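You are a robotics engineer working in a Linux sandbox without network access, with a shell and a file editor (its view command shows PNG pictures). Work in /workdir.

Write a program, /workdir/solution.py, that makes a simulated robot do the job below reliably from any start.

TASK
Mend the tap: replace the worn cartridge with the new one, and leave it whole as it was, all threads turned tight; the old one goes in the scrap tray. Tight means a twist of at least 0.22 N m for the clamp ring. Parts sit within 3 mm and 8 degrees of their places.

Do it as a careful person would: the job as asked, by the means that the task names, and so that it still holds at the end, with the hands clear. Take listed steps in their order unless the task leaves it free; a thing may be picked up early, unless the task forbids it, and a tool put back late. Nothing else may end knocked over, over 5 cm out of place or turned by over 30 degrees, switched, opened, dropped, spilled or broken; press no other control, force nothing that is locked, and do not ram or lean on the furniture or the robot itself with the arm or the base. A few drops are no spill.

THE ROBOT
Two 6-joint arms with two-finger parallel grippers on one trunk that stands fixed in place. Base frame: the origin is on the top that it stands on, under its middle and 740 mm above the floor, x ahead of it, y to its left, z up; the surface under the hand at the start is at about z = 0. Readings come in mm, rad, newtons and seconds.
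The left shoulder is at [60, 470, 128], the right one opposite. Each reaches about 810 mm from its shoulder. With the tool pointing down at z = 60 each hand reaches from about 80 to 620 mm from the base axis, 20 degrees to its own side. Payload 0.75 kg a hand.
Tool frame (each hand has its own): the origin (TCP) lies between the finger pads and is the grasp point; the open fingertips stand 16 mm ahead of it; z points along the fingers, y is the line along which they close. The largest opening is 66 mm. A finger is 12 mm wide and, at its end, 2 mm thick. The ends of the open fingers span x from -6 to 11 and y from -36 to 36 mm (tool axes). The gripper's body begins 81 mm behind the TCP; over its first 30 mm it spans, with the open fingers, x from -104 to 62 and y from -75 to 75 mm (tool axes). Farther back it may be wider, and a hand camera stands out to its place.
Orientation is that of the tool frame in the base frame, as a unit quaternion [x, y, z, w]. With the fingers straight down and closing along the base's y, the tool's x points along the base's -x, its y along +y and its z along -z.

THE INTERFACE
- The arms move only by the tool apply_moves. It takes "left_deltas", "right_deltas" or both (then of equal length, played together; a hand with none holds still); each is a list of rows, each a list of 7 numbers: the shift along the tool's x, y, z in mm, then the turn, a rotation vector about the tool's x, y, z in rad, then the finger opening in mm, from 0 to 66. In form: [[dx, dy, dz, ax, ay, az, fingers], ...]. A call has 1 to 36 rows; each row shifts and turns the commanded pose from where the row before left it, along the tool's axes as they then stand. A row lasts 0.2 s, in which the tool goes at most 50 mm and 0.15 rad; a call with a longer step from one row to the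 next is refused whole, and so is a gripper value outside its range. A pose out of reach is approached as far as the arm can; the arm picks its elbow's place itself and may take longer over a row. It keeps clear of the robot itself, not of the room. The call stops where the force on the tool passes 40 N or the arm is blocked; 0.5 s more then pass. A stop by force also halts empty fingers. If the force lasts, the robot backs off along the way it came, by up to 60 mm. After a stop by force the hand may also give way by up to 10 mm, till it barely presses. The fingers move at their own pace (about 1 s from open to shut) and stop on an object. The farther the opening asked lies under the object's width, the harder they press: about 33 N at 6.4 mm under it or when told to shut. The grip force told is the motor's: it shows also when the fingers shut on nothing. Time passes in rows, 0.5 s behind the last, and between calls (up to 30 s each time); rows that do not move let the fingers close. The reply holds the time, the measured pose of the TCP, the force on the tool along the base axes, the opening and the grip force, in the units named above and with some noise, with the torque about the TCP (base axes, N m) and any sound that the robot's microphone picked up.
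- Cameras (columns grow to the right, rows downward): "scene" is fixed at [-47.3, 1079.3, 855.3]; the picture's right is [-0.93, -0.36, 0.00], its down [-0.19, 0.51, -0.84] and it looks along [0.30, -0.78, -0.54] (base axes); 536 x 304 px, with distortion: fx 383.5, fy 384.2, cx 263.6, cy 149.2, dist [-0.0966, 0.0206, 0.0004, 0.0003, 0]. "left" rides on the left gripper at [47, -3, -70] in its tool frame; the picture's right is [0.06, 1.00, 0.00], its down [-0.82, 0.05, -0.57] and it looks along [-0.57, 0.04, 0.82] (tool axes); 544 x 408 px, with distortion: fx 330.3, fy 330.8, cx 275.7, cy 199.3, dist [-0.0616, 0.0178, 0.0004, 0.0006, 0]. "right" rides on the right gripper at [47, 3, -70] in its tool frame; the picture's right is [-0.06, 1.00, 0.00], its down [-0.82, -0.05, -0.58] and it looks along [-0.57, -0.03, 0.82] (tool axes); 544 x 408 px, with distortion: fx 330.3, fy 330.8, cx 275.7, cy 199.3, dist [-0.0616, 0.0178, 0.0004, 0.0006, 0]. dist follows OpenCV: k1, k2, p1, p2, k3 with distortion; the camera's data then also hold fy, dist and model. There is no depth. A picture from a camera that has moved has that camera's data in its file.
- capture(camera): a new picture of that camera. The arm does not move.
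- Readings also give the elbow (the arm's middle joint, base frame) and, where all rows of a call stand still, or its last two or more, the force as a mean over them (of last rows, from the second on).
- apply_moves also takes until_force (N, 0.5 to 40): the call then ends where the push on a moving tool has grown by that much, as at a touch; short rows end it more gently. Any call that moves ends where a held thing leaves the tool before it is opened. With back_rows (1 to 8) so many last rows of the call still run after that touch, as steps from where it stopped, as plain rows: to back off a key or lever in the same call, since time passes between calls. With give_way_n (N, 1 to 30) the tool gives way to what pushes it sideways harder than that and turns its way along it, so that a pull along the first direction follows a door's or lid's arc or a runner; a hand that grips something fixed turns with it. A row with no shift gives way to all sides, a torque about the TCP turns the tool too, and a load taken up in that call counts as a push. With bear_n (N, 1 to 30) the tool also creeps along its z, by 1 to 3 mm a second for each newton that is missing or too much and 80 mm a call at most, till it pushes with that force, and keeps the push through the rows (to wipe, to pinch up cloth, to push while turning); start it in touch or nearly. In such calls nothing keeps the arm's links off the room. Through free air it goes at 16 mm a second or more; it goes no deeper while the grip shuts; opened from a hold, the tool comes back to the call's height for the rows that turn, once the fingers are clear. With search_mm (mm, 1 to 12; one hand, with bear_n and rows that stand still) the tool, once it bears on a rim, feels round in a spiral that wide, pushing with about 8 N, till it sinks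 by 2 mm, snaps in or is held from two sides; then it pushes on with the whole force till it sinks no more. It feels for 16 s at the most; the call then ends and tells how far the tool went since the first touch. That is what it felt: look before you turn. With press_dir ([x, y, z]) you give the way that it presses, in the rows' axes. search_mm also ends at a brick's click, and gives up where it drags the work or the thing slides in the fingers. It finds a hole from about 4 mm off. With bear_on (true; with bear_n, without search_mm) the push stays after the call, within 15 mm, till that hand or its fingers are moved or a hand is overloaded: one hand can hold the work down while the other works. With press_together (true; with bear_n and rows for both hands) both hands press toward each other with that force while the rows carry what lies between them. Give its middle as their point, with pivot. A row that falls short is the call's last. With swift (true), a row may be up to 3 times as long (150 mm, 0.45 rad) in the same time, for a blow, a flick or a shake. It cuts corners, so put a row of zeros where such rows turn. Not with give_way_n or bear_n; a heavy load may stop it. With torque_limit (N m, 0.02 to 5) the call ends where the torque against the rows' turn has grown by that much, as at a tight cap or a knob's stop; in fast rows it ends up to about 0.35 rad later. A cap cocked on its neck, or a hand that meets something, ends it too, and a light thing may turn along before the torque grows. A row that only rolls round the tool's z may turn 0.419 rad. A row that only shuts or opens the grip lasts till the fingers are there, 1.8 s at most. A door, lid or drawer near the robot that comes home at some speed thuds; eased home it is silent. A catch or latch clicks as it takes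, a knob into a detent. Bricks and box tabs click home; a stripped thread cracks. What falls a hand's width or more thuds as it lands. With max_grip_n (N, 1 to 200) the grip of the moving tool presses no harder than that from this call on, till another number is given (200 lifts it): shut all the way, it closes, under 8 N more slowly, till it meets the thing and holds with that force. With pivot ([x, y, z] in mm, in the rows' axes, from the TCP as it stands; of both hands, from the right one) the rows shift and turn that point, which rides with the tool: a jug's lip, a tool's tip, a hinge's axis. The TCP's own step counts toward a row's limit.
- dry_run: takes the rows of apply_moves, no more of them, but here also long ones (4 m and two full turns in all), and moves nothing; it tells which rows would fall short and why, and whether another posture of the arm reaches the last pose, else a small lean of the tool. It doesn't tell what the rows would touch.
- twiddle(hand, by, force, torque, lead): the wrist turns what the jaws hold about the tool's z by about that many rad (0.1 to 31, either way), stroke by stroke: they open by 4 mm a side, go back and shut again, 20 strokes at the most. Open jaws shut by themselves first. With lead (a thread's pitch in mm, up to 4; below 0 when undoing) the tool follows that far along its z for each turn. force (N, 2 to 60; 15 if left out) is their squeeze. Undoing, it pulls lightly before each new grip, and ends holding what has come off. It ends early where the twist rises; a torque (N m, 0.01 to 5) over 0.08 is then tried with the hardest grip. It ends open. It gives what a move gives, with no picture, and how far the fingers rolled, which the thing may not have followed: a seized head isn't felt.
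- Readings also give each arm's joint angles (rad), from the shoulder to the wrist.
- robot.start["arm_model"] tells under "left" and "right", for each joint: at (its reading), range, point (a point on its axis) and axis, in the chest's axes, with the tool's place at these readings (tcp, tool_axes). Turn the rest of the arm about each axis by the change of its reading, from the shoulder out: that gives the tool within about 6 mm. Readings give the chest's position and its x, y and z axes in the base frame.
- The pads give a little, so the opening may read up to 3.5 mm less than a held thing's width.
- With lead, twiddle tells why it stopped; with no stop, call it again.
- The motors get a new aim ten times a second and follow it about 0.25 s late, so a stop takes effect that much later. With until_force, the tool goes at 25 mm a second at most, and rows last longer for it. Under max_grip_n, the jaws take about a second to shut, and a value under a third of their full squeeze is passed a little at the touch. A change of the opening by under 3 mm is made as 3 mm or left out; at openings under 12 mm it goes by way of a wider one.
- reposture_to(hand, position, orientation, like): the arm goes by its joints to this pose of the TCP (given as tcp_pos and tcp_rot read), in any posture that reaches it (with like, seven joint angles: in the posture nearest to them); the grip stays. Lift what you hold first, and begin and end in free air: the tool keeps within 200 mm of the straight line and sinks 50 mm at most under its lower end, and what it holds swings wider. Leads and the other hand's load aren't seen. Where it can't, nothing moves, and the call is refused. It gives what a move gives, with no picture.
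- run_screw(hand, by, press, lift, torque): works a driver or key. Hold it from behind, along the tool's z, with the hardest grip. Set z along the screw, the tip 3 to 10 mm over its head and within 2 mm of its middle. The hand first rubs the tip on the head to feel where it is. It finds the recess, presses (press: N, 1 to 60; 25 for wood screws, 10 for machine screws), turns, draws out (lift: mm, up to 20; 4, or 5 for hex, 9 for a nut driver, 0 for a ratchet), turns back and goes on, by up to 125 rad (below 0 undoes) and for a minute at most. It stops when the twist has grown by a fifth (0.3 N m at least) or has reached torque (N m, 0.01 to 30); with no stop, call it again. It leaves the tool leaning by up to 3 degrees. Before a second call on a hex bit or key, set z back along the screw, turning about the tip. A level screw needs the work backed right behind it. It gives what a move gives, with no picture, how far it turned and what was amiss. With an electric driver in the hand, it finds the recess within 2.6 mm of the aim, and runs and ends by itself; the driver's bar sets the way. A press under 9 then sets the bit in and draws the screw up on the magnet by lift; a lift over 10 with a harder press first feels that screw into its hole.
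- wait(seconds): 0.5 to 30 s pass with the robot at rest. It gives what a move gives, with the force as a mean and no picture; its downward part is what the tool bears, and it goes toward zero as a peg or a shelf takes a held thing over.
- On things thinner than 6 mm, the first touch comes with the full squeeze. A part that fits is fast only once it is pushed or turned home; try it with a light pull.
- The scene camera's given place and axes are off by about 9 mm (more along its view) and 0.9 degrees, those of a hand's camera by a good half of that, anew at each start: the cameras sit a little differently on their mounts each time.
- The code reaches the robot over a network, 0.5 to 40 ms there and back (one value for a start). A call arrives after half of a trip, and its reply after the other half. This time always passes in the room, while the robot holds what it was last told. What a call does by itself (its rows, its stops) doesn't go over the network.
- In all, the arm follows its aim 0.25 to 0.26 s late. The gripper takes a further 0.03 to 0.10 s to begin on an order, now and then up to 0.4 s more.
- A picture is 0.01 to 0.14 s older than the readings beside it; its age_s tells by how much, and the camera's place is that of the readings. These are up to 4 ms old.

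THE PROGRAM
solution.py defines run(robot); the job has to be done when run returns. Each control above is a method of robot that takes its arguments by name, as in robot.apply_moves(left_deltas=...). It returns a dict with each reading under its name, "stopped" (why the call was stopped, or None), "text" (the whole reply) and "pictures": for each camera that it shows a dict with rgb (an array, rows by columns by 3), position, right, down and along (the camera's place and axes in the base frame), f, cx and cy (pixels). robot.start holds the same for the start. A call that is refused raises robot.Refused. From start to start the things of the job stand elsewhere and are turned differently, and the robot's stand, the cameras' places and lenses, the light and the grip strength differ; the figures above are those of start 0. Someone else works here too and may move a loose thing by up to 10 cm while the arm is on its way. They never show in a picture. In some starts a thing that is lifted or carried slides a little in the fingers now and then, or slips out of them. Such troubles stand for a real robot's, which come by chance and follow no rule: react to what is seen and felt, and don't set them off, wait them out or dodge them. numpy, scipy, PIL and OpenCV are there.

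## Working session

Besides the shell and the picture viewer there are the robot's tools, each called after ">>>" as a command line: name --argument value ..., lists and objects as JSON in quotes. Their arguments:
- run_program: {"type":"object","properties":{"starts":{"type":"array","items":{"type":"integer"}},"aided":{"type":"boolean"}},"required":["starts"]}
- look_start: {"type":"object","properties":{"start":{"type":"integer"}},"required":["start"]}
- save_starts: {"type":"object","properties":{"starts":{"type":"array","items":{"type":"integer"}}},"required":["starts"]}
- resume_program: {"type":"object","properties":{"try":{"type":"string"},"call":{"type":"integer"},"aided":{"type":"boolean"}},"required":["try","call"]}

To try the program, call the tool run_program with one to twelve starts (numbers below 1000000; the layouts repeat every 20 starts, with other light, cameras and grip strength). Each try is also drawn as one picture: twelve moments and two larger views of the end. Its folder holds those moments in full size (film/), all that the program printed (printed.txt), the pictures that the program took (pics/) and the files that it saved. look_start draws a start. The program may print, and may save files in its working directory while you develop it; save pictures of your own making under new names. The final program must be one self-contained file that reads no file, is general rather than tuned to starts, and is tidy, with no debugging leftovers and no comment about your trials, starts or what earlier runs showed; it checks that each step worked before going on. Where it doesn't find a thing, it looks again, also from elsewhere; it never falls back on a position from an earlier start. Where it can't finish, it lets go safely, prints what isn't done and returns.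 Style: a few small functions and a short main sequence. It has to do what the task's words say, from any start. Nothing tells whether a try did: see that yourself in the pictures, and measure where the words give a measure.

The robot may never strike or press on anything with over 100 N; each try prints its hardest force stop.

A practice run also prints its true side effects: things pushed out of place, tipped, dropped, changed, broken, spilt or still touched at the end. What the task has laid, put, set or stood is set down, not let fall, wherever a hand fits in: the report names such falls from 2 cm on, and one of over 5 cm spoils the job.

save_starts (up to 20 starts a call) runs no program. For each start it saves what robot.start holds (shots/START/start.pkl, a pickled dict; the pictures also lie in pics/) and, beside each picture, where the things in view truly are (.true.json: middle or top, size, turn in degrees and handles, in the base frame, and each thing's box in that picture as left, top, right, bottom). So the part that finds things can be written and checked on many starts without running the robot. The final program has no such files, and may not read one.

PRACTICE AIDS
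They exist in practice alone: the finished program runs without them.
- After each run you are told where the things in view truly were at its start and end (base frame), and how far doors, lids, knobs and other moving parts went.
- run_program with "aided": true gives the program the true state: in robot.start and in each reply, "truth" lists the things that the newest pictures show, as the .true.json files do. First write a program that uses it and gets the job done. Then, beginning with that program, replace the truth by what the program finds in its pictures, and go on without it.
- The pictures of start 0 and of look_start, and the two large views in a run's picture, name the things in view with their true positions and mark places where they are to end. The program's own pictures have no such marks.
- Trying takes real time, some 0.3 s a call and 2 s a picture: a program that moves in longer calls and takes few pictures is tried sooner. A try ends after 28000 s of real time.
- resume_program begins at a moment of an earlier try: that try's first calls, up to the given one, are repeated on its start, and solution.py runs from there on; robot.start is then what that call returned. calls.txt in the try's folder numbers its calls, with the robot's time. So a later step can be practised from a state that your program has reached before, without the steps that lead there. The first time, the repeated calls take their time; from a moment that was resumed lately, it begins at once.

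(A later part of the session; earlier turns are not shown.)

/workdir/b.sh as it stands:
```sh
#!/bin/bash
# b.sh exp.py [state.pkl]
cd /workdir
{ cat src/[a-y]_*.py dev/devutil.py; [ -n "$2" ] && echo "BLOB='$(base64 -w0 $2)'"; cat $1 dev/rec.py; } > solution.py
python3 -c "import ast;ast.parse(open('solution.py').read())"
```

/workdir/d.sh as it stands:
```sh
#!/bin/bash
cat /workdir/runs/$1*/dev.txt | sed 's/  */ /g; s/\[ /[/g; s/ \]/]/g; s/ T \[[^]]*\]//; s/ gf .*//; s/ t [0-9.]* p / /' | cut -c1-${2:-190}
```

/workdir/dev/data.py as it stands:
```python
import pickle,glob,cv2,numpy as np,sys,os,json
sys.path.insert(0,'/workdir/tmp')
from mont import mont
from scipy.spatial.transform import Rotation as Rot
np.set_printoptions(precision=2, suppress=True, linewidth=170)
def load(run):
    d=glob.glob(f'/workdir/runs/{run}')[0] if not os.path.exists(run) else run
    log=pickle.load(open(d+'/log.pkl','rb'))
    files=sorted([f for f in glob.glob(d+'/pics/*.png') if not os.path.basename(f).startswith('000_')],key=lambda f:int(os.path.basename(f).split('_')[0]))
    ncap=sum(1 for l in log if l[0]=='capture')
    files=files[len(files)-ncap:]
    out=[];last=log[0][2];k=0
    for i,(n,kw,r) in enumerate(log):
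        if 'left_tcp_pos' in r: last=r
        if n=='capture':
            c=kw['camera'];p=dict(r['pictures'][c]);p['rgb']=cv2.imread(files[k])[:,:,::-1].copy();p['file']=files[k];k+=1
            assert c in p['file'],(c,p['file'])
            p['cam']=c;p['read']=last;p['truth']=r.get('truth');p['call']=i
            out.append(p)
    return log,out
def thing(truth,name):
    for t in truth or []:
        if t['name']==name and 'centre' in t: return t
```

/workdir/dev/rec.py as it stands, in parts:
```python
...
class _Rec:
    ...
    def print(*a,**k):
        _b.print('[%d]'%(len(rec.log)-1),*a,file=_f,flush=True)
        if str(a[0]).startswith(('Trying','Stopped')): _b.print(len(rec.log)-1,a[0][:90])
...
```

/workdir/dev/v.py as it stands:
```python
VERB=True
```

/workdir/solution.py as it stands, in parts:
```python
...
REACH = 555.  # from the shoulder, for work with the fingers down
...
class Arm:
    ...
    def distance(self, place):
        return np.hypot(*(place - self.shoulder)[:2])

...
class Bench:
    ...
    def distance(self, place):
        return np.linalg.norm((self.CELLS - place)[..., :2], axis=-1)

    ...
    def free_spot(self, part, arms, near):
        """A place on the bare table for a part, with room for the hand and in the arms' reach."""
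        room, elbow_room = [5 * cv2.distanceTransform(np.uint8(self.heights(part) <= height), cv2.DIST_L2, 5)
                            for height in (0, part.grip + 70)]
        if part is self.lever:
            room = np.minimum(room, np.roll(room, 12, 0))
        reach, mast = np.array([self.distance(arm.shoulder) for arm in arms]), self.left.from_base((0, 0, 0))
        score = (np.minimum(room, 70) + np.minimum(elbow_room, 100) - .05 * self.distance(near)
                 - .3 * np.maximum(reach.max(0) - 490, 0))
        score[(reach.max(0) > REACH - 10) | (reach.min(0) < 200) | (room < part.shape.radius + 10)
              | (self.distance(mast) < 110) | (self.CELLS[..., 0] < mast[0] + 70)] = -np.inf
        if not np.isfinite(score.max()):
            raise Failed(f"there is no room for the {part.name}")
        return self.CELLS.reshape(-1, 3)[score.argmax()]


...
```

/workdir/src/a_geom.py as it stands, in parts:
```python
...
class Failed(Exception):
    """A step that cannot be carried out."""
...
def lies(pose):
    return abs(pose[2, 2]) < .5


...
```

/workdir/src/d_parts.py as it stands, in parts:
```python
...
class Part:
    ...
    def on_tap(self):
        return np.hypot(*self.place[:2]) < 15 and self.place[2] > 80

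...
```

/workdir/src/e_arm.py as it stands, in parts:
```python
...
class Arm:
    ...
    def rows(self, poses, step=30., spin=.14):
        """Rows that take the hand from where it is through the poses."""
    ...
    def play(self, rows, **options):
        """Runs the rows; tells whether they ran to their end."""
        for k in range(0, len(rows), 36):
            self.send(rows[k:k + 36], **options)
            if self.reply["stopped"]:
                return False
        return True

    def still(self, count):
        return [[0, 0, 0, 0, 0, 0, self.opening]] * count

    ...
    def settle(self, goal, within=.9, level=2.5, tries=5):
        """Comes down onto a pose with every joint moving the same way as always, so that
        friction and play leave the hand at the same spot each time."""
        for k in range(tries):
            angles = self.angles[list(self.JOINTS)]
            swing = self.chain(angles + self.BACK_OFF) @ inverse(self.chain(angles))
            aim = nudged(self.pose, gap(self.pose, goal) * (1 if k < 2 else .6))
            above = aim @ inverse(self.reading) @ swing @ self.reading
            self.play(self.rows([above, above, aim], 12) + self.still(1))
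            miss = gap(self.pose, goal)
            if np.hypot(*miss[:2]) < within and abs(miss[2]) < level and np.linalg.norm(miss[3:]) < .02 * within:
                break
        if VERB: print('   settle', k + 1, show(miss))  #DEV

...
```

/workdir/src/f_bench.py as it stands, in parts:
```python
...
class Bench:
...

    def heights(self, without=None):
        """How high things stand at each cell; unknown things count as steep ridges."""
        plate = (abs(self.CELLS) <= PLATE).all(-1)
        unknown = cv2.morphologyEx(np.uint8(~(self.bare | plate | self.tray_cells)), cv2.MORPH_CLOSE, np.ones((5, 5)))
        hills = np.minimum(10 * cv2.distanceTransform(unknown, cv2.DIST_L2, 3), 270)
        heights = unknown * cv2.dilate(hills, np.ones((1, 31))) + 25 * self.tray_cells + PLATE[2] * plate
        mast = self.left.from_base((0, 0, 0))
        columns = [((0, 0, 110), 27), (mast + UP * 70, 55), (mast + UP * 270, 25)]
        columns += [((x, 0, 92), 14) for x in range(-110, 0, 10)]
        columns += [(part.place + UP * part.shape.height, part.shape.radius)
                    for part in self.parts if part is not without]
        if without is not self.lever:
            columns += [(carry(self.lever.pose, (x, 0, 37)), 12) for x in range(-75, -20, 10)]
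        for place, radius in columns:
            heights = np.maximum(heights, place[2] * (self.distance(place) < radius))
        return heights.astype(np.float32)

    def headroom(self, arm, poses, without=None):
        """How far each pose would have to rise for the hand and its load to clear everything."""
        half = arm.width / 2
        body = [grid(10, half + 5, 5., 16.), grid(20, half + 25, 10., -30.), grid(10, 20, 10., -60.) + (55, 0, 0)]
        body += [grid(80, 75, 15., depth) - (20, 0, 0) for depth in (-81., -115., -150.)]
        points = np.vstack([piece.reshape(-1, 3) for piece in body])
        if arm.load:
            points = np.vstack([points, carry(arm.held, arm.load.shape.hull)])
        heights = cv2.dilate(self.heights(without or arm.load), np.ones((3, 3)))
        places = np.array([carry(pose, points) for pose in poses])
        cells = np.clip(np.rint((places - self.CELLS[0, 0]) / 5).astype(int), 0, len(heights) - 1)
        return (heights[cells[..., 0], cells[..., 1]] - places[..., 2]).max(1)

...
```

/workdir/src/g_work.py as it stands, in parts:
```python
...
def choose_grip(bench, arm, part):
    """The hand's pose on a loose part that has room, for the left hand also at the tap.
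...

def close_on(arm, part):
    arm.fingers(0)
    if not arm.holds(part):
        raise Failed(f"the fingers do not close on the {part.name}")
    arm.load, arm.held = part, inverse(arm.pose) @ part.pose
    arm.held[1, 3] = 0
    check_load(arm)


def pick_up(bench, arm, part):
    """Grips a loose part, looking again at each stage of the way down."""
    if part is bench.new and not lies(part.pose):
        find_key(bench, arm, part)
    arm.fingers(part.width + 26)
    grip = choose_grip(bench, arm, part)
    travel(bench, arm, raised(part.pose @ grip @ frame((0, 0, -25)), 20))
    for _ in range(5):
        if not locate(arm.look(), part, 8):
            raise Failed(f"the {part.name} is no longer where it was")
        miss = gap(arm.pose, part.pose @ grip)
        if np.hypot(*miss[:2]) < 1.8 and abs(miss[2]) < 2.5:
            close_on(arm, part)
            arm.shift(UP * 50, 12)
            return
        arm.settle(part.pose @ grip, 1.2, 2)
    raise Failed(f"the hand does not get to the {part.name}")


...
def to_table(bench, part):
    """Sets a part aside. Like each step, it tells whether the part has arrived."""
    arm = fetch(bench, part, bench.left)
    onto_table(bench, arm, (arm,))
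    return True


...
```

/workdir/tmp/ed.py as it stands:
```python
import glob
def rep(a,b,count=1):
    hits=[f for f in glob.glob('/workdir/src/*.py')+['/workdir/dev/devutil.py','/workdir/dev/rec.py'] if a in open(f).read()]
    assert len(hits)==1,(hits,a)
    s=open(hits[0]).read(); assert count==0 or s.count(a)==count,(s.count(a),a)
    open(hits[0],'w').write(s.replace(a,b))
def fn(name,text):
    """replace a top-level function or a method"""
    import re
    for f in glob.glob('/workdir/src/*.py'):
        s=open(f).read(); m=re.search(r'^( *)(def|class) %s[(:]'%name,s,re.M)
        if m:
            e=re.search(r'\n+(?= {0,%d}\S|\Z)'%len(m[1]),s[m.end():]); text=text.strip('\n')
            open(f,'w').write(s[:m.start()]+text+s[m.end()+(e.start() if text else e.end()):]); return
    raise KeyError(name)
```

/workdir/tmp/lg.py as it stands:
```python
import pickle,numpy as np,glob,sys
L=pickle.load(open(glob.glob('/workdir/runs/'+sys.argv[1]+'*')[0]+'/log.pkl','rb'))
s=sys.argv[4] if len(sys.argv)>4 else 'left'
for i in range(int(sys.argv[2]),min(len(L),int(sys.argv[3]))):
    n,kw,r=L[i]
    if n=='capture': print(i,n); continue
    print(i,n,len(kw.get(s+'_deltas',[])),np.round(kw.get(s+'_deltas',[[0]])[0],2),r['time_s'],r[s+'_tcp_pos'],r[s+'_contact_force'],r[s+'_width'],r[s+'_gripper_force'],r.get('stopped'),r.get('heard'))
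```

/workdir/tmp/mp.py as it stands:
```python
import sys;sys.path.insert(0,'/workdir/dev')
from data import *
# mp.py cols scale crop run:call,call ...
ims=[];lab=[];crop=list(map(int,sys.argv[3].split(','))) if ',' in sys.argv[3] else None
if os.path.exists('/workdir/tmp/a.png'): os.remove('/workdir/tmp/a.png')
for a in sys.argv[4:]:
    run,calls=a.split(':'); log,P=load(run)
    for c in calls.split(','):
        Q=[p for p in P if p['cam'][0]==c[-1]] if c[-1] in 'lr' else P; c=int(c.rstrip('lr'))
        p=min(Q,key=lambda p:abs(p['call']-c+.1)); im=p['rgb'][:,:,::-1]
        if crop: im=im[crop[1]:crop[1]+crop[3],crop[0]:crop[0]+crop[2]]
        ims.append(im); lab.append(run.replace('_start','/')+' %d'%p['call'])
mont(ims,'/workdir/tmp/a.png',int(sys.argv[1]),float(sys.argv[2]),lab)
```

```bash
cd /workdir && ./d.sh 036 160 | head -80
```

```text
[0] KEEP 269
[0] BRING ring to_tap
[4] locate ring l -0.26 [12.7 268. 0.] tilt [-0. -0.] ERR [47.7 -3. -5.] yaw 0 | true tilt 90 
[4] search [0.28 0.28 0.28 0.27 0.39 0.33 0.41 0.31 0.28 0.29 0.28 0.27]
[4] search 89 ring l 0.41 [-20. 272.6 22.1] tilt [-57.3 -1.7] ERR [-2. 1.1 0.1] yaw -0 | true tilt 90 
[6] search [0.19 0.19 0.2 0.19 0.45 0.25 0.52 0.22 0.26 0.25 0.24 0.24]
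[6] search 89 ring l 0.52 [-20.4 270.7 22.1] tilt [-57.3 -0.5] ERR [-2.4 -0.5 0.1] yaw 0 | true tilt 90 
[7] grip [-3.14 0.87] 78.1
[9] locate ring l 0.36 [-22.2 270.3 21.8] tilt [-57.3 -1.3] ERR [-4.2 -1.1 -0.2] yaw 0 | true tilt 90 
[11] !! stopped in row 7 (left hand): the force on the tool passed its limit at 46 N (the readings are from after the 
[14] !! stopped in row 7 (left hand): the force on the tool passed its limit at 40 N (the readings are from after the 
[14] settle 5 [-8.74 6.76 -13.2] [4.59 2.74 -3.15]
[15] locate ring l 0.44 [-22. 269.3 21.4] tilt [-57.3 -1.6] ERR [-3.9 -0.2 -0.6] yaw -0 | true tilt 90 
[17] !! stopped in row 7 (left hand): the force on the tool passed its limit at 48 N (the readings are from after the 
[20] !! stopped in row 7 (left hand): the force on the tool passed its limit at 40 N (the readings are from after the 
[20] settle 5 [-6.6 8.17 -12.69] [3.74 2.1 -1.95]
[21] locate ring l 0.46 [-22. 268.7 20.5] tilt [-57.3 0.4] ERR [-4. -0.2 -0.5] yaw 0 | true tilt 90 
[23] !! stopped in row 7 (left hand): the force on the tool passed its limit at 44 N (the readings are from after the 
[26] !! stopped in row 7 (left hand): the force on the tool passed its limit at 40 N (the readings are from after the 
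[26] settle 5 [-7.7 9.01 -13.99] [3.73 2.47 -1.78]
[27] locate ring l 0.45 [-21.3 267.2 20.9] tilt [-57.2 3.6] ERR [-3.3 -0.8 -0.1] yaw 0 | true tilt 90 
[29] !! stopped in row 7 (left hand): the force on the tool passed its limit at 43 N (the readings are from after the 
[32] settle 5 [-6.36 7.02 -13.8] [4.05 1.89 -1.94]
[33] locate ring l 0.46 [-21.6 265.2 20.] tilt [-56.9 6.3] ERR [-4.5 -0.9 -1.] yaw 0 | true tilt 90 
[38] settle 5 [-9.47 7.16 -15.6] [2.31 3.18 0.97]
[38] Trying again: the hand does not get to the ring.
[38] BRING ring to_tap
[43] search [0.25 0.25 0.25 0.24 0.44 0.28 0.39 0.31 0.26 0.27 0.05 0.28]
[43] search 90 ring l 0.44 [-52.1 270.7 22.1] tilt [56.9 -6.8] ERR [-1.2 0.7 1.1] yaw 0 | true tilt 90 
[45] search [0.19 0.18 0.19 0.2 0.42 0.24 0.49 0.26 0.2 0.2 0.19 0.19]
[45] search 89 ring l 0.49 [-19.8 265.6 22.1] tilt [-56.8 7.4] ERR [-2.6 -0.2 1.1] yaw 0 | true tilt 90 
[46] grip [-3.14 0.87] 78.1
[48] locate ring l 0.46 [-20.8 265.2 21.1] tilt [-56.9 7.1] ERR [-3.7 -0.7 0.1] yaw 0 | true tilt 90 
[53] settle 5 [0.38 2.83 -3.23] [0.79 0.15 -0.43]
[54] locate ring l 0.46 [-21.9 265. 20.5] tilt [-56.9 7.] ERR [-4.7 -0.9 -0.5] yaw 0 | true tilt 90 
[58] settle 4 [-0.5 0.9 -0.59] [-0.22 0.38 -0.16]
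[59] locate ring l 0.37 [-21.6 265.3 20.5] tilt [-56.9 6.5] ERR [-4.5 -0.8 -0.5] yaw 0 | true tilt 90 
[61] held ring l 0.34 [-20.5 262.1 18.7] tilt [-56.9 6.7] ERR [-2.4 -0.9 -1.8] yaw 0 | true tilt 90 hand [-10.4 0.6 22.4]
[61] held ring l 0.32 [-21. 262. 19.9] tilt [-56.9 7.] ERR [-2.9 -0.9 -1.1] yaw 0 | true tilt 90 hand [-10.7 0.4 21.2]
[65] held ring l 0.50 [-7.6 253.1 76.9] tilt [6.7 -6.9] ERR [-2.6 2.1 -0.4] yaw -0 | true tilt 10 hand [-10.4 0.2 19.8]
[65] ground table 0 67
[67] held ring l 0.51 [11.3 265.7 34.6] tilt [3.7 -7.8] ERR [-3.6 2.4 -1.6] yaw -0 | true tilt 9 hand [-10.5 0.2 20.]
[67] ground table 0 51
[68] settle 1 [-2. -0.1 -0.85] [0.28 0.47 0.09]
[69] lower l [2.72 271.99 31.65] tilt [-34.92 -20.16] yaw 119.4 F [1.3 0.5 3.7] w 41.9
[70] lower l [2.6 272.14 28.83] tilt [-34.94 -20.19] yaw 119.4 F [1.7 1. 4.2] w 41.9
[71] lower l [2.86 272.86 26.04] tilt [-34.96 -20.18] yaw 119.3 F [1.1 0.9 4.] w 41.9
[72] lower l [4.47 272.62 23.82] tilt [-34.98 -20.57] yaw 119.6 F [-1.5 0. 8.] w 41.9
[74] held ring l 0.50 [7.3 268.1 1.4] tilt [3.9 -7.8] ERR [-3.5 1.8 -1.8] yaw -0 | true tilt 9 hand [-10.6 -0. 20.5]
[78] search [0.54 0.54 0.53 0.55 0.23 0.32 0.31 0.27 0.37 0.37 0.37 0.37]
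[78] search 0 ring l 0.55 [10.9 265.1 -0.] tilt [0. -0.] ERR [-1.1 1.1 -0.] yaw -0 | true tilt 0 
[80] search [0.55 0.55 0.55 0.55 0.34 0.34 0.25 0.26 0.45 0.45 0.45 0.45]
[80] search 0 ring l 0.55 [10.3 264.9 0.] tilt [-0. 0.] ERR [-1.7 0.9 0.] yaw -0 | true tilt 0 
[81] grip [0. 0.] 0.0
[83] locate ring l 0.53 [8.9 264.6 -0.7] tilt [-0. -0.] ERR [-3.1 0.6 -0.7] yaw -0 | true tilt 0 
[86] settle 3 [0.52 -0.09 0.07] [-0. -0.09 0.18]
[87] locate ring l 0.55 [8.8 264.8 -0.6] tilt [-0. 0.] ERR [-3.2 0.8 -0.6] yaw -0 | true tilt 0 
[89] held ring l 0.56 [8.9 265.7 -0.4] tilt [-0.5 0.] ERR [-2.3 0.7 -0.4] yaw -0 | true tilt 0 hand [3.5 0. 24.7]
[92] held ring l 0.51 [-8.9 5.7 188.2] tilt [-0.7 -0.8] ERR [-0.1 0.4 0.2] yaw -0 | true tilt 2 hand [4.3 0. 24.2]
[95] settle 3 [-0.68 -0.29 -1.11] [0.13 -0.09 0.4]
[96] wobble l [3.88 -0.68 146.43] tilt [-0.33 -1.36] yaw -0.2 F [2.5 -4.2 3.3] w 42.1
[97] held ring l 0.47 [0.3 -0.7 122.1] tilt [0. -0.1] ERR [-0.6 0.3 0.1] yaw -0 | true tilt 1 hand [4.1 0.1 24.3]
[98] wobble l [2.95 -0.73 135.16] tilt [-0.11 -1.6] yaw -0.3 F [0.1 0.4 1.4] w 42.1
[99] held ring l 0.42 [-0.3 -0.8 110.6] tilt [-0.4 -0.1] ERR [-0.4 0.1 0.6] yaw -0 | true tilt 1 hand [3.9 -0.1 24.4]
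[100] wobble l [3.24 -0.02 127.28] tilt [0.01 -1.61] yaw -0.1 F [-1.5 2.9 7.7] w 41.9
[101] held ring l 0.44 [0.1 0.1 102.2] tilt [0. -0.2] ERR [0.1 0.1 0.2] yaw -0 | true tilt 0 hand [3.9 0.1 25.]
[107] stroke l [-0.09 2.69 124.16] tilt [0.34 0.31] yaw 80.5 F [-1. 1.6 0.4] w 43.0
[114] stroke l [-0.17 1.41 123.33] tilt [0.17 0.16] yaw 80.3 F [1.3 -0.6 0.6] w 42.1
[120] stroke l [-0.15 1.28 124.23] tilt [0.19 0.32] yaw 80.3 F [4.9 -8.4 -0.5] w 42.1
[126] stroke l [-0.62 0.28 127.19] tilt [-0.18 -0.14] yaw 80.5 F [0.3 -1.4 -0.4] w 42.5
[127] !! stopped in row 30 (left hand): the torque grew by the amount asked; the commanded pose is now the measured one 
[128] tight -0.31 [0.07 0.06 0.09] l [-0.21 0.18 126.38] tilt [-0.32 -0.15] yaw 176.3 F [0.1 1.4 1.1] w 41.9
[129] tight -0.16 [0.07 0.06 0.09] l [-0.21 0.18 126.38] tilt [-0.32 -0.15] yaw 176.4 F [2.4 -3.3 0.2] w 41.9
[130] tight 0.09 [0.07 0.06 0.09] l [-0.21 0.18 126.38] tilt [-0.32 -0.15] yaw 176.4 F [1.7 -2.7 1.4] w 41.9
[131] tight 0.26 [0.07 0.06 0.09] l [-0.21 0.18 126.38] tilt [-0.32 -0.15] yaw 176.4 F [0.3 -0.9 0.1] w 41.9
[132] tight 0.38 [0.07 0.06 0.09] l [-0.23 0.17 126.38] tilt [-0.33 -0.15] yaw 176.3 F [2. -3.4 1.8] w 41.9
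[133] tight 0.47 [0.07 0.06 0.09] l [-0.14 0.17 126.37] tilt [-0.44 -0.01] yaw 175.8 F [1.9 -4.8 2.3] w 41.9
[139] settle 2 [0.4 0.84 -1.18] [0.18 -0.25 0.05]
[140] locate ring l 0.49 [-0.2 0. 97.9] tilt [0.2 0.5] ERR [-0.1 0.1 -0.1] yaw -0 | true tilt 0 
[140] KEEP 409
```

```bash
cd /workdir && ls runs/036_start132 runs/036_start132/film; python3 tmp/lg.py 036_start132 7 16 | cut -c1-220; python3 tmp/mp.py 3 0.8 - 036_start132:4,6,9,15,48,59
```

```text
runs/036_start132:
calls.txt
dev.txt
film
film.png
fits.pkl
keep_269.pkl
keep_409.pkl
keep_458.pkl
keep_501.pkl
log.pkl
pics
printed.txt
solution.py
state.pkl

runs/036_start132/film:
00_0s.png
01_41s.png
02_80s.png
03_101s.png
04_141s.png
05_214s.png
06_294s.png
07_408s.png
08_578s.png
09_683s.png
10_800s.png
11_912s.png
7 apply_moves 2 [ 0.  0.  0.  0.  0.  0. 66.] 438.3 [199.0, 367.3, 75.1] [7.6, -3.2, -0.1] 66.1 0.0 None None
8 apply_moves 9 [-5.29 -0.   -2.04 -0.   -0.11 -0.   66.  ] 440.8 [244.2, 363.7, 73.0] [0.7, -0.1, 5.0] 66.1 0.0 None None
9 capture
10 apply_moves 8 [-3.20e-01 -2.37e+00  8.50e+00  0.00e+00 -1.00e-02 -1.00e-02  6.60e+01] 443.4 [258.7, 359.5, 43.1] [-3.6, 12.6, 30.1] 65.9 0.1 None None
11 apply_moves 7 [-5.21e+00 -5.17e+00 -2.13e+00  1.00e-02 -1.00e-02  2.00e-02  6.60e+01] 445.2 [262.3, 358.7, 44.4] [2.6, 0.8, 2.5] 65.9 0.0 stopped in row 7 (left hand): the force on the tool passed its limit at 46 N (t
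12 apply_moves 7 [-7.49e+00 -5.50e+00 -4.08e+00  2.00e-02 -2.00e-02 -0.00e+00  6.60e+01] 447.2 [259.1, 356.7, 44.7] [-1.2, -0.4, 11.2] 66.1 0.2 None None
13 apply_moves 7 [-8.07e+00 -4.79e+00 -3.52e+00  2.00e-02 -3.00e-02 -1.00e-02  6.60e+01] 449.1 [260.4, 359.0, 43.4] [-3.5, 4.6, 27.7] 66.1 0.1 None None
14 apply_moves 7 [-8.05e+00 -5.44e+00 -4.09e+00  2.00e-02 -3.00e-02 -0.00e+00  6.60e+01] 451.1 [261.0, 359.2, 42.7] [1.1, 0.7, 2.2] 66.1 0.2 stopped in row 7 (left hand): the force on the tool passed its limit at 40 N (t
15 capture
```

View /workdir/runs/036_start132/film.png

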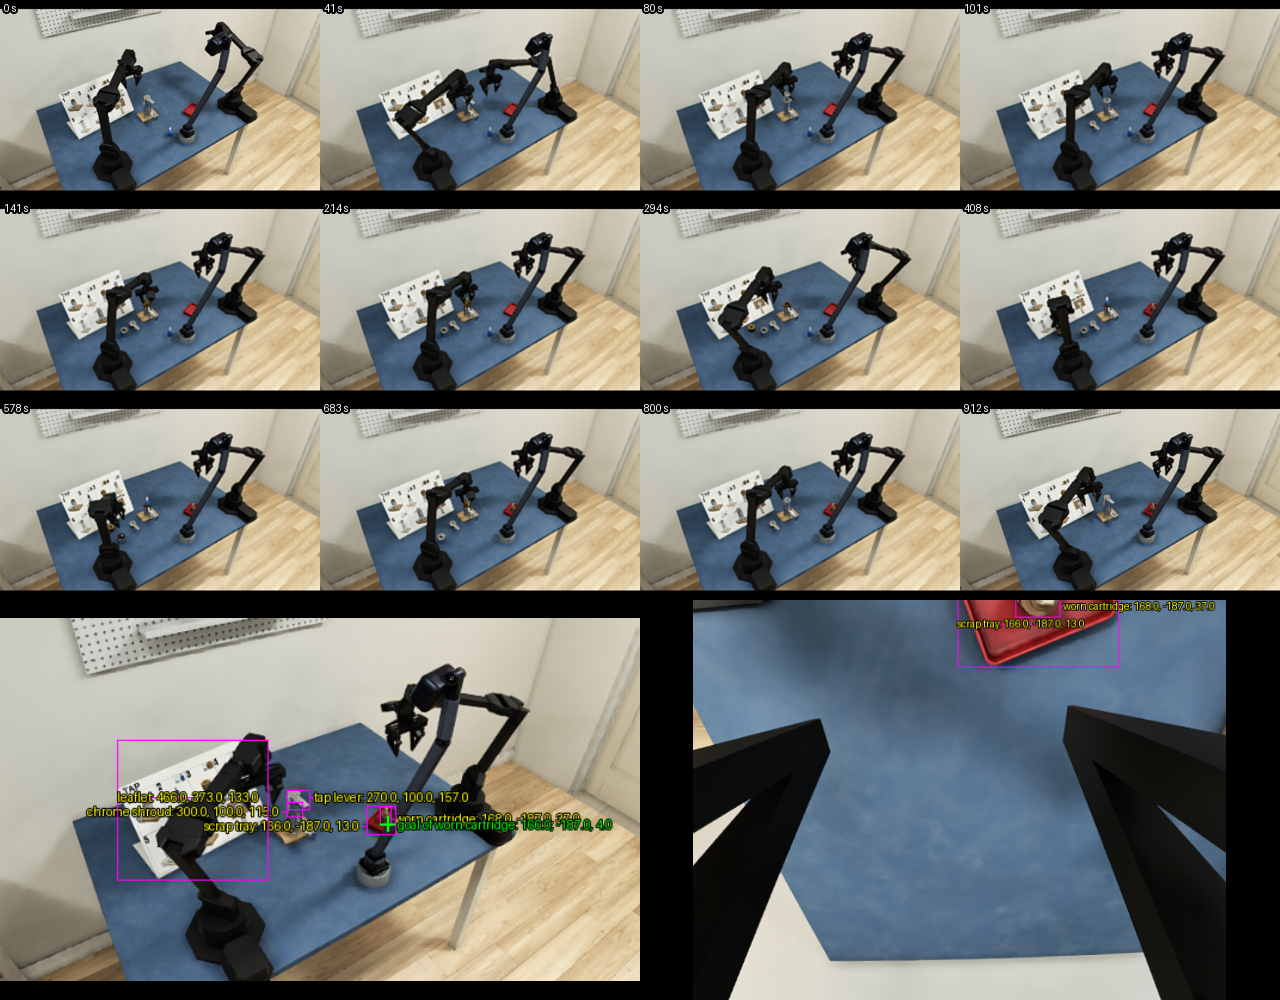

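View /workdir/tmp/a.png

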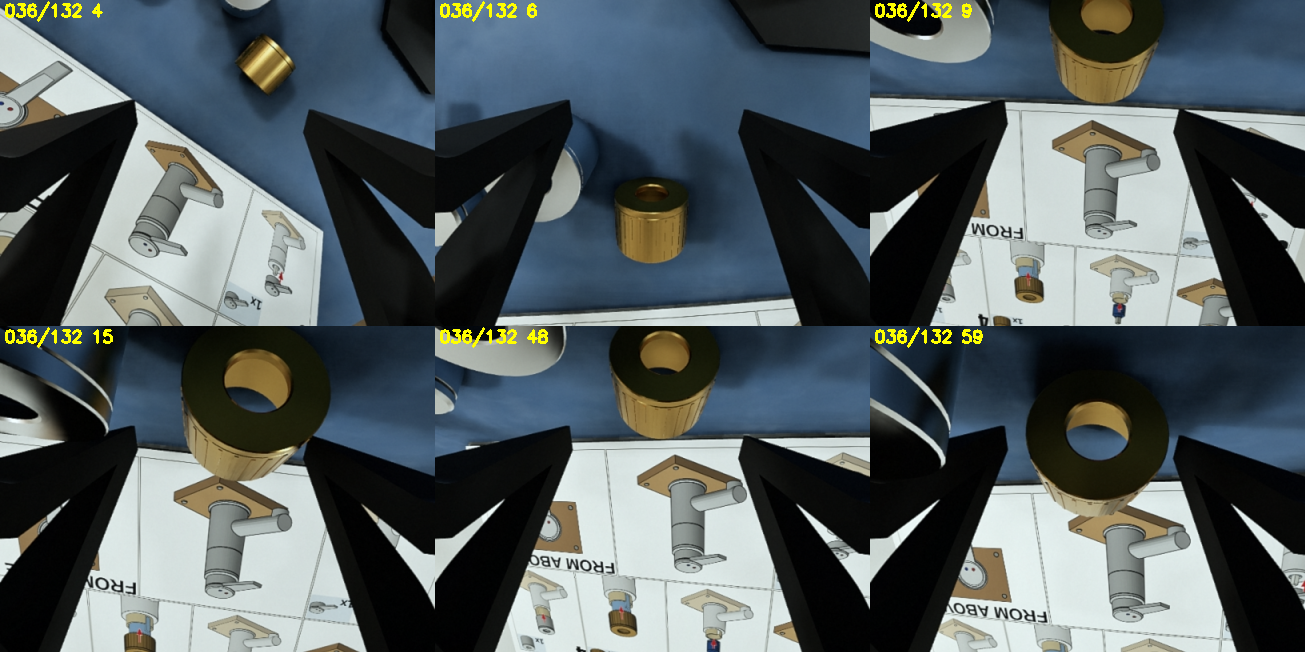

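```bash
cd /workdir && python3 - <<'EOF'
import pickle,numpy as np
L=pickle.load(open('runs/036_start132/log.pkl','rb'))
S=pickle.load(open('shots/1/start.pkl','rb'))
print(S['arm_model']['left']['range'])
for i in [8,10,11,12,13,47,49,50,51,52,53,55,58,60]:
    r=L[i][2]; print(i,L[i][0],r['left_tcp_pos'],r['left_joint angles'],r['left_contact_force'],r['left_ft_torque'],r['left_elbow'])
EOF
```

```text
[[-3.05433, 3.05433], [-1.81514, 1.22173], [0.0, 0.0], [0.03491, 3.10669], [-3.05433, 3.05433], [-1.8326, 2.19911], [-3.05433, 3.05433]]
8 apply_moves [244.2, 363.7, 73.0] [1.084, -0.627, 0.0, 2.859, -0.995, 0.742, 1.773] [0.7, -0.1, 5.0] [0.2, 0.04, 0.26] [-0.1, 583.0, 406.2]
10 apply_moves [258.7, 359.5, 43.1] [1.012, -0.403, 0.0, 2.882, -1.302, 0.607, 2.173] [-3.6, 12.6, 30.1] [-1.44, 0.47, -0.04] [26.9, 523.0, 427.1]
11 apply_moves [262.3, 358.7, 44.4] [1.0, -0.393, 0.0, 2.871, -1.311, 0.609, 2.15] [2.6, 0.8, 2.5] [-0.36, 0.24, -0.09] [28.3, 520.1, 427.9]
12 apply_moves [259.1, 356.7, 44.7] [1.012, -0.405, 0.0, 2.869, -1.278, 0.606, 2.114] [-1.2, -0.4, 11.2] [-0.51, -0.04, 0.14] [26.0, 524.0, 426.8]
13 apply_moves [260.4, 359.0, 43.4] [0.993, -0.401, 0.0, 2.871, -1.279, 0.593, 2.107] [-3.5, 4.6, 27.7] [-0.88, 0.14, 0.36] [26.1, 521.9, 427.1]
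47 apply_moves [241.5, 364.7, 70.9] [0.988, -0.709, 0.0, 2.899, -0.948, 0.614, 1.532] [-0.1, 0.3, 5.2] [0.17, 0.05, 0.21] [-23.1, 595.1, 395.0]
49 apply_moves [258.1, 361.5, 33.1] [0.888, -0.417, 0.0, 2.927, -1.464, 0.443, 2.053] [-0.2, -1.5, 7.7] [-0.28, 0.23, 0.11] [17.7, 521.9, 426.0]
50 apply_moves [255.9, 359.8, 33.6] [0.902, -0.422, 0.0, 2.918, -1.393, 0.449, 1.997] [-2.0, 0.1, 12.8] [-0.3, 0.3, 0.33] [17.0, 523.9, 426.1]
51 apply_moves [255.3, 361.1, 32.7] [0.908, -0.421, 0.0, 2.925, -1.414, 0.456, 2.033] [1.0, 2.7, 15.8] [-0.65, 0.71, 0.2] [18.2, 524.0, 425.9]
52 apply_moves [254.8, 362.0, 32.5] [0.908, -0.424, 0.0, 2.927, -1.408, 0.457, 2.016] [-2.2, 6.9, 20.6] [-1.03, 1.02, -0.15] [17.1, 523.9, 426.1]
53 apply_moves [253.5, 361.0, 32.5] [0.913, -0.424, 0.0, 2.923, -1.377, 0.457, 1.983] [-3.2, 2.0, 19.7] [-0.78, 0.64, 0.31] [18.0, 525.0, 426.0]
55 apply_moves [256.8, 362.6, 29.8] [0.894, -0.398, 0.0, 2.927, -1.459, 0.447, 2.054] [-0.5, 0.6, 22.7] [-1.0, 0.96, 0.17] [21.0, 518.1, 428.1]
58 apply_moves [253.2, 362.9, 29.1] [0.92, -0.403, 0.0, 2.929, -1.415, 0.468, 2.021] [-1.7, 1.6, 15.5] [-0.7, 0.79, 0.1] [21.9, 519.9, 427.0]
60 apply_moves [252.5, 360.7, 28.7] [0.92, -0.403, 0.0, 2.927, -1.419, 0.456, 2.019] [-1.1, 1.3, 14.3] [-0.67, 0.83, 0.09] [21.9, 519.9, 427.0]
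```

```bash
cd /workdir/tmp && cat > e42.py <<'EOF'
from ed import *
rep('''    def heights(self, without=None):''','''    def heights(self, *without):''')
rep('''for part in self.parts if part is not without]
        if without is not self.lever:''','''for part in self.parts if part not in without]
        if self.lever not in without:''')
rep('''def headroom(self, arm, poses, without=None):''','''def headroom(self, arm, poses, *without):''')
rep('''self.heights(without or arm.load)''','''self.heights(arm.load, *without)''')
rep('''            self.play(self.rows([above, above, aim], 12) + self.still(1))
''','''            if not self.play(self.rows([above, above, aim], 12) + self.still(1)):
                raise Failed(f"the {self.side} hand has met something")
''')
rep('''    grip = choose_grip(bench, arm, part)
''','''    grip = choose_grip(bench, arm, part)
    if lies(part.pose):
        make_room(bench, arm, part, part.pose @ grip)
''')
rep('''def close_on(arm, part):''','''def make_room(bench, arm, part, hand):
    """Moves a standing part away if it leaves the hand no room at a lying one."""
    lack = bench.headroom(arm, [hand], part)[0]
    for other in bench.parts:
        print('   room', other.name, lack, bench.headroom(arm, [hand], part, other))  #DEV
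        movable = not (lies(other.pose) or other.on_tap())
        if movable and lack > max(bench.headroom(arm, [hand], part, other)[0], 0):
            to_table(bench, other)
            raise Failed(f"the {other.name} stood too close to the {part.name}")


def close_on(arm, part):''')
EOF
python3 e42.py && cd .. && ./b.sh dev/v.py runs/025_start132/keep_269.pkl && grep -n "without" src/*.py
```

```text
src/f_bench.py:40:    def heights(self, *without):
src/f_bench.py:50:                    for part in self.parts if part not in without]
src/f_bench.py:51:        if self.lever not in without:
src/f_bench.py:57:    def headroom(self, arm, poses, *without):
src/f_bench.py:65:        heights = cv2.dilate(self.heights(arm.load, *without), np.ones((3, 3)))
```

>>> resume_program --try "025_start132" --call 291 --aided true

```text
start 132: the program ran to its end; ended at 728 s after 194 calls; force stops 0; side effects: none; picture: runs/037_start132/film.png
truly, at the start (base frame, mm): new cartridge middle [72.0, 73.0, 33.0], turned -47.0 degrees; tap lever middle [270.0, 100.0, 157.0], turned -90.0 degrees; chrome shroud middle [300.0, 100.0, 115.0], turned -90.0 degrees; scrap tray top [166.0, -187.0, 4.0], turned -70.0 degrees; leaflet middle [466.0, 373.0, 133.0], turned -82.0 degrees; scrap tray middle [166.0, -187.0, 13.0], turned -70.0 degrees
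truly, at the end (base frame, mm): new cartridge middle [299.0, 99.0, 125.0], turned -90.0 degrees; tap lever middle [243.0, 228.0, 18.0], turned -90.0 degrees; clamp ring middle [265.0, 371.0, 22.0], turned 92.0 degrees; chrome shroud middle [211.0, 310.0, 23.0], turned -90.0 degrees; worn cartridge middle [168.0, -187.0, 37.0], turned -94.0 degrees; scrap tray top [166.0, -187.0, 4.0], turned -70.0 degrees; scrap tray middle [166.0, -187.0, 13.0], turned -70.0 degrees; leaflet middle [466.0, 373.0, 133.0], turned -82.0 degrees
31 Trying again: the shroud stood too close to the ring.
61 Trying again: the shroud stood too close to the ring.
95 Trying again: the shroud stood too close to the ring.
128 Trying again: the shroud stood too close to the ring.
159 Trying again: the shroud stood too close to the ring.
191 Trying again: the shroud stood too close to the ring.
191 Stopped, as the shroud stood too close to the ring. Not done:
```

```bash
cd /workdir && ./d.sh 037 160 | grep -v -E 'wobble|tight|stroke|search \[' | head -70
```

```text
[0] KEEP 269
[0] BRING ring to_tap
[4] locate ring l -0.24 [15.5 268.5 0.] tilt [0. -0.] ERR [50.5 -2.5 -5.] yaw 0 | true tilt 90 
[4] search 90 ring l 0.42 [-19.7 272.7 22.1] tilt [-57.2 -2.4] ERR [-1.7 1. 0.1] yaw -0 | true tilt 90 
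[6] search 90 ring l 0.54 [-20.3 270.9 22.1] tilt [-57.3 -1.3] ERR [-2.3 -0.5 0.1] yaw 0 | true tilt 90 
[7] grip [-3.14 0.87] 78.1
[7] room lever 5.31071589056701 [5.31]
[7] room shroud 5.31071589056701 [1.57]
[9] locate shroud l 0.40 [-69.7 210.3 0.] tilt [-0. -0.] ERR [0.3 0.3 0.] yaw 0 | true tilt 0 
[10] grip [0. 0.] 0.0
[12] locate shroud l 0.46 [-70.9 209.8 -0.8] tilt [-0. -0.] ERR [-0.9 -0.2 -0.8] yaw 0 | true tilt 0 
[15] settle 3 [-0.12 0.68 0.27] [-0.02 0.07 0.07]
[16] locate shroud l 0.57 [-71.3 209.7 -0.5] tilt [-0. -0.] ERR [-1.3 -0.3 -0.5] yaw 0 | true tilt 0 
[18] held shroud l 0.54 [-71.2 209.6 -0.7] tilt [-0.1 0.] ERR [-1.2 -0.4 -0.7] yaw 0 | true tilt 0 hand [2.6 -0. 33.4]
[21] held shroud l 0.58 [-88. 212.8 70.9] tilt [-0. -0.1] ERR [-1. -0.2 -1.1] yaw 0 | true tilt 0 hand [2.5 -0.1 33.4]
[21] ground table 0 91
[23] held shroud l 0.56 [-85.5 204.9 32.8] tilt [-1. 0.9] ERR [-0.9 -0.8 -0.2] yaw -0 | true tilt 1 hand [2.6 -0. 33.4]
[23] ground table 0 84
[24] settle 1 [0.61 0.23 0.63] [-0.02 0.15 0.15]
[25] lower l [-88.24 209.8 38.51] tilt [0.2 0.06] yaw -0.2 F [1. 0. 4.2] w 48.2
[26] lower l [-88.26 210. 35.31] tilt [0.08 -0.05] yaw -0.2 F [0.3 -0.8 4.6] w 48.2
[27] lower l [-87.89 209.5 32.83] tilt [0.08 -0.05] yaw -0.2 F [0.1 -0.6 9.7] w 48.2
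[29] held shroud l 0.54 [-90.5 209.6 -0.6] tilt [-0.2 -0.1] ERR [-1.6 -0.4 -0.6] yaw -0 | true tilt 0 hand [2.6 0.1 33.4]
[31] Trying again: the shroud stood too close to the ring.
[31] BRING ring to_tap
[35] search 90 ring l 0.43 [-53.5 271. 22.1] tilt [57.3 1.4] ERR [-1.5 0.4 0.1] yaw 0 | true tilt 90 
[37] search 90 ring l 0.55 [-20.4 270.8 22.1] tilt [-57.3 -0.9] ERR [-2.4 -0.5 0.1] yaw 0 | true tilt 90 
[38] grip [-3.14 0.87] 78.1
[38] room lever 5.310717080945743 [5.31]
[38] room shroud 5.310717080945743 [1.57]
[40] locate shroud l 0.38 [-88.8 210.1 0.] tilt [0. 0.] ERR [0.2 0.1 0.] yaw -0 | true tilt 0 
[41] grip [0. 0.] 0.0
[43] locate shroud l 0.49 [-90.1 209.6 -0.8] tilt [0. -0.] ERR [-1.1 -0.4 -0.8] yaw -0 | true tilt 0 
[45] settle 2 [0.27 -0.94 -0.69] [0.04 0.27 -0.34]
[46] locate shroud l 0.56 [-90.5 209.4 -0.6] tilt [-0. 0.] ERR [-1.5 -0.6 -0.6] yaw -0 | true tilt 0 
[48] held shroud l 0.54 [-90.5 210.9 -0.6] tilt [-0.1 0.1] ERR [-1.6 -0.1 -0.6] yaw -0 | true tilt 0 hand [2.4 -0.1 34.8]
[51] held shroud l 0.56 [-90.3 211.1 66.4] tilt [0.3 -0.5] ERR [-1.2 -0.1 -0.6] yaw 0 | true tilt 1 hand [2.3 0.1 39.4]
[51] ground table 0 78
[53] held shroud l 0.55 [-85.4 204.6 32.1] tilt [-0.8 0.6] ERR [-0.7 -0.2 -0.9] yaw -0 | true tilt 1 hand [2.3 0.2 39.6]
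[53] ground table 0 85
[54] settle 1 [0.59 -0.62 0.63] [0.07 0.23 0.43]
[55] lower l [-87.94 210.28 43.53] tilt [-0.49 -0.39] yaw -0.1 F [-0.9 -0.9 4.7] w 48.2
[56] lower l [-87.85 210.1 40.54] tilt [-0.38 -0.27] yaw 0.0 F [1.4 -0.6 5.2] w 48.2
[57] lower l [-87.78 209.79 38.85] tilt [-0.39 -0.27] yaw -0.1 F [-0.6 1.5 15.8] w 48.2
[59] held shroud l 0.53 [-90. 209.6 -0.6] tilt [-0.1 0.2] ERR [-1. -0.4 -0.6] yaw -0 | true tilt 0 hand [2.4 0.1 39.5]
[61] Trying again: the shroud stood too close to the ring.
[61] BRING ring to_tap
[65] search 89 ring l 0.46 [-53. 271.6 22.1] tilt [57.3 1.7] ERR [-1.1 1.1 0.1] yaw -0 | true tilt 90 
[67] search 90 ring l 0.51 [-20.6 270.6 22.1] tilt [-57.3 -1.] ERR [-2.6 -0.7 0.1] yaw -0 | true tilt 90 
[68] grip [-3.14 0.87] 78.1
[68] room lever 5.310771286553894 [5.31]
[68] room shroud 5.310771286553894 [1.57]
[70] locate shroud l 0.38 [-88.8 210.1 -0.] tilt [0. -0.] ERR [0.2 0.1 -0.] yaw -0 | true tilt 0 
[71] grip [0. 0.] 0.0
[73] locate shroud l 0.47 [-89.7 209.4 -0.4] tilt [0. -0.] ERR [-0.7 -0.6 -0.4] yaw -0 | true tilt 0 
[78] settle 5 [-0.1 -0.69 -0.34] [-0.08 -0.31 -0.11]
[79] locate shroud l 0.56 [-89.9 209.6 -0.5] tilt [0. -0.] ERR [-0.9 -0.4 -0.5] yaw -0 | true tilt 0 
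[81] held shroud l 0.52 [-90. 210.1 -0.5] tilt [0.1 0.2] ERR [-1. -0.8 -0.5] yaw 0 | true tilt 0 hand [2.5 -0.1 35.2]
[84] held shroud l 0.55 [-90.2 210.5 69.9] tilt [0.1 -0.1] ERR [-1.2 -0.5 -0.1] yaw 0 | true tilt 0 hand [2.4 -0.2 35.3]
[84] ground table 0 82
[86] held shroud l 0.54 [-86. 205.3 31.8] tilt [-0.6 0.7] ERR [-1.2 -0.4 -0.2] yaw -0 | true tilt 1 hand [2.4 -0.1 35.3]
[86] ground table 0 76
[87] settle 1 [-0.28 0.43 -2.11] [0.02 0.22 0.32]
[88] lower l [-87.02 209.42 42.71] tilt [0.21 0.17] yaw -0.1 F [0.4 -0.5 5.] w 48.2
[89] lower l [-86.26 208.81 39.12] tilt [0.09 0.06] yaw -0.1 F [0.8 -1.1 5.] w 48.2
[90] lower l [-85.86 208.23 35.82] tilt [0.09 0.06] yaw -0.1 F [-0.3 -0.8 4.5] w 48.2
[91] lower l [-86.2 208.31 34.72] tilt [0.19 0.08] yaw -0.3 F [-1.8 3. 14.6] w 48.2
[93] held shroud l 0.55 [-88.8 208.3 -0.5] tilt [-0.1 0.1] ERR [-1.8 -0.7 -0.5] yaw -0 | true tilt 0 hand [2.6 -0.1 35.2]
[95] Trying again: the shroud stood too close to the ring.
[95] BRING ring to_tap
```

```bash
cd /workdir/tmp && cat > e43.py <<'EOF'
from ed import *
rep('''        score[(reach.max(0) > REACH - 10)''','''        for other in self.parts:
            if other is not part and lies(other.pose):  # the hand will have to lean there
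                score -= 3 * np.maximum(170 - self.distance(other.middle), 0)
        score[(reach.max(0) > REACH - 10)''')
EOF
python3 e43.py && cd .. && ./b.sh dev/v.py runs/025_start132/keep_269.pkl && grep -c "lean there" solution.py
```

```text
1
```

>>> resume_program --try "025_start132" --call 291 --aided true

```text
start 132: the program ran to its end; ended at 838 s after 214 calls; force stops 0; side effects: none; picture: runs/038_start132/film.png
truly, at the start (base frame, mm): new cartridge middle [72.0, 73.0, 33.0], turned -47.0 degrees; tap lever middle [270.0, 100.0, 157.0], turned -90.0 degrees; chrome shroud middle [300.0, 100.0, 115.0], turned -90.0 degrees; scrap tray top [166.0, -187.0, 4.0], turned -70.0 degrees; leaflet middle [466.0, 373.0, 133.0], turned -82.0 degrees; scrap tray middle [166.0, -187.0, 13.0], turned -70.0 degrees
truly, at the end (base frame, mm): tap lever middle [270.0, 100.0, 157.0], turned -90.0 degrees; chrome shroud middle [300.0, 100.0, 115.0], turned -90.0 degrees; worn cartridge middle [168.0, -187.0, 37.0], turned -94.0 degrees; scrap tray top [166.0, -187.0, 4.0], turned -70.0 degrees; scrap tray middle [166.0, -187.0, 13.0], turned -70.0 degrees; leaflet middle [466.0, 373.0, 133.0], turned -82.0 degrees
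30 Trying again: the shroud stood too close to the ring.
```

```bash
cd /workdir && ./d.sh 038 160 | grep -E 'settle|room|grip|!!|Trying|BRING' | head -50
```

```text
[0] BRING ring to_tap
[7] grip [-3.14 0.87] 78.1
[7] room lever 5.310795935365519 [5.31]
[7] room shroud 5.310795935365519 [1.57]
[10] grip [0. 0.] 0.0
[13] settle 1 [-0.6 0.88 -1.1] [-0.02 -0.07 0.65]
[22] settle 1 [0.88 0.47 0.25] [0.01 0.16 -0.11]
[30] Trying again: the shroud stood too close to the ring.
[30] BRING ring to_tap
[37] grip [-3.14 0.87] 74.4
[37] room lever 1.5694553092586148 [1.57]
[37] room shroud 1.5694553092586148 [1.57]
[37] room ring 1.5694553092586148 [1.57]
[37] room worn cartridge 1.5694553092586148 [1.57]
[37] room new cartridge 1.5694553092586148 [1.57]
[43] settle 4 [-0.25 -0.25 0.75] [0.07 0.08 -0.12]
[52] settle 1 [-1.27 1.38 -1.96] [0.33 -0.03 -0.11]
[66] grip [0. 0.] 0.0
[70] settle 2 [0.02 0.31 0.6] [-0.03 -0.14 0.19]
[80] settle 4 [-0.08 -0.39 0.49] [-0.06 -0.11 0.25]
[106] !! stopped in row 30 (left hand): the torque grew by the amount asked; the commanded pose is now the measured one 
[117] settle 2 [-0.99 1.84 0.83] [0.3 -0.02 0.06]
[118] BRING shroud to_tap
[124] grip [0. 0.] 0.0
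[131] settle 5 [-0.35 0.74 -0.53] [-0.27 0.05 -0.02]
[139] settle 2 [0.1 0.37 0.61] [-0.06 -0.15 -0.01]
[153] settle 3 [0.28 1.06 0.41] [0.06 -0.01 0.23]
[159] !! snap
[165] settle 2 [0.4 -0.83 0.6] [-0.16 0.09 0.16]
[166] BRING lever to_tap
[172] grip [0. 0.] 0.0
[179] settle 5 [-0.15 -0.26 0.07] [0.01 -0.02 -0.1]
[187] settle 2 [-0.49 0.22 0.43] [0.01 0.16 0.25]
[198] settle 2 [-0.29 -0.63 2.38] [-0.29 -0.11 0.05]
[207] settle 1 [-0.46 1.73 -3.04] [0.29 -0.02 -0.03]
[208] BRING worn cartridge to_tray
```

```bash
cd /workdir && ./b.sh dev/v.py && cp -r src tmp/src_039 && cat tmp/stat.py | head -40
```

```text
import sys,glob,re,numpy as np
np.set_printoptions(precision=2,suppress=True,linewidth=200)
S={}
for pat in sys.argv[1:]:
  for d in sorted(glob.glob(f'/workdir/runs/{pat}*')):
    L=open(d+'/dev.txt').read().split('\n'); out=[]
    num=lambda s:[float(x) for x in re.findall(r'-?\d+\.?\d*',s)]
    step=''; fin={}; wob={}; strokes=0
    for i,l in enumerate(L):
        if 'BRING' in l: step=l.split('BRING ')[1]
        if '!!' in l and 'snap' in l:
            m=re.search(r' F \[(.*?)\]',L[i+1]); out.append('snap@%s %s'%(num(m[1])[2] if m else '?',L[i+1].split()[1]))
        elif '!!' in l and not re.search('pop|torque grew',l): out.append(l.split(']')[0][1:]+':'+('left' if 'held thing' in l else 'FORCE' if 'limit' in l else l.split('!!')[1].strip()[:40]))
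        if ' tight ' in l: fin['T']=num(l.split('tight')[1])[0]
        if 'stroke' in l and 'to_tap' in step: strokes+=1
        if 'wobble' in l: wob[step.split()[0]]=wob.get(step.split()[0],0)+1
        m=re.search(r'(locate|held) (\w+) (\w) (-?[\d.]+) \[(.*?)\]',l)
        if m:
            p=num(m[5]); S.setdefault((m[1],m[2]),[]).append(float(m[4]))
            if m[1]=='locate' and 'to_tap' in step and p[2]>80: fin[m[2]]=p[2]
    print(d.split('/')[-1],fin,strokes,list(wob.values()),*out)
for k in sorted(S): print(k,np.sort(S[k])[:8],np.median(S[k]))
```

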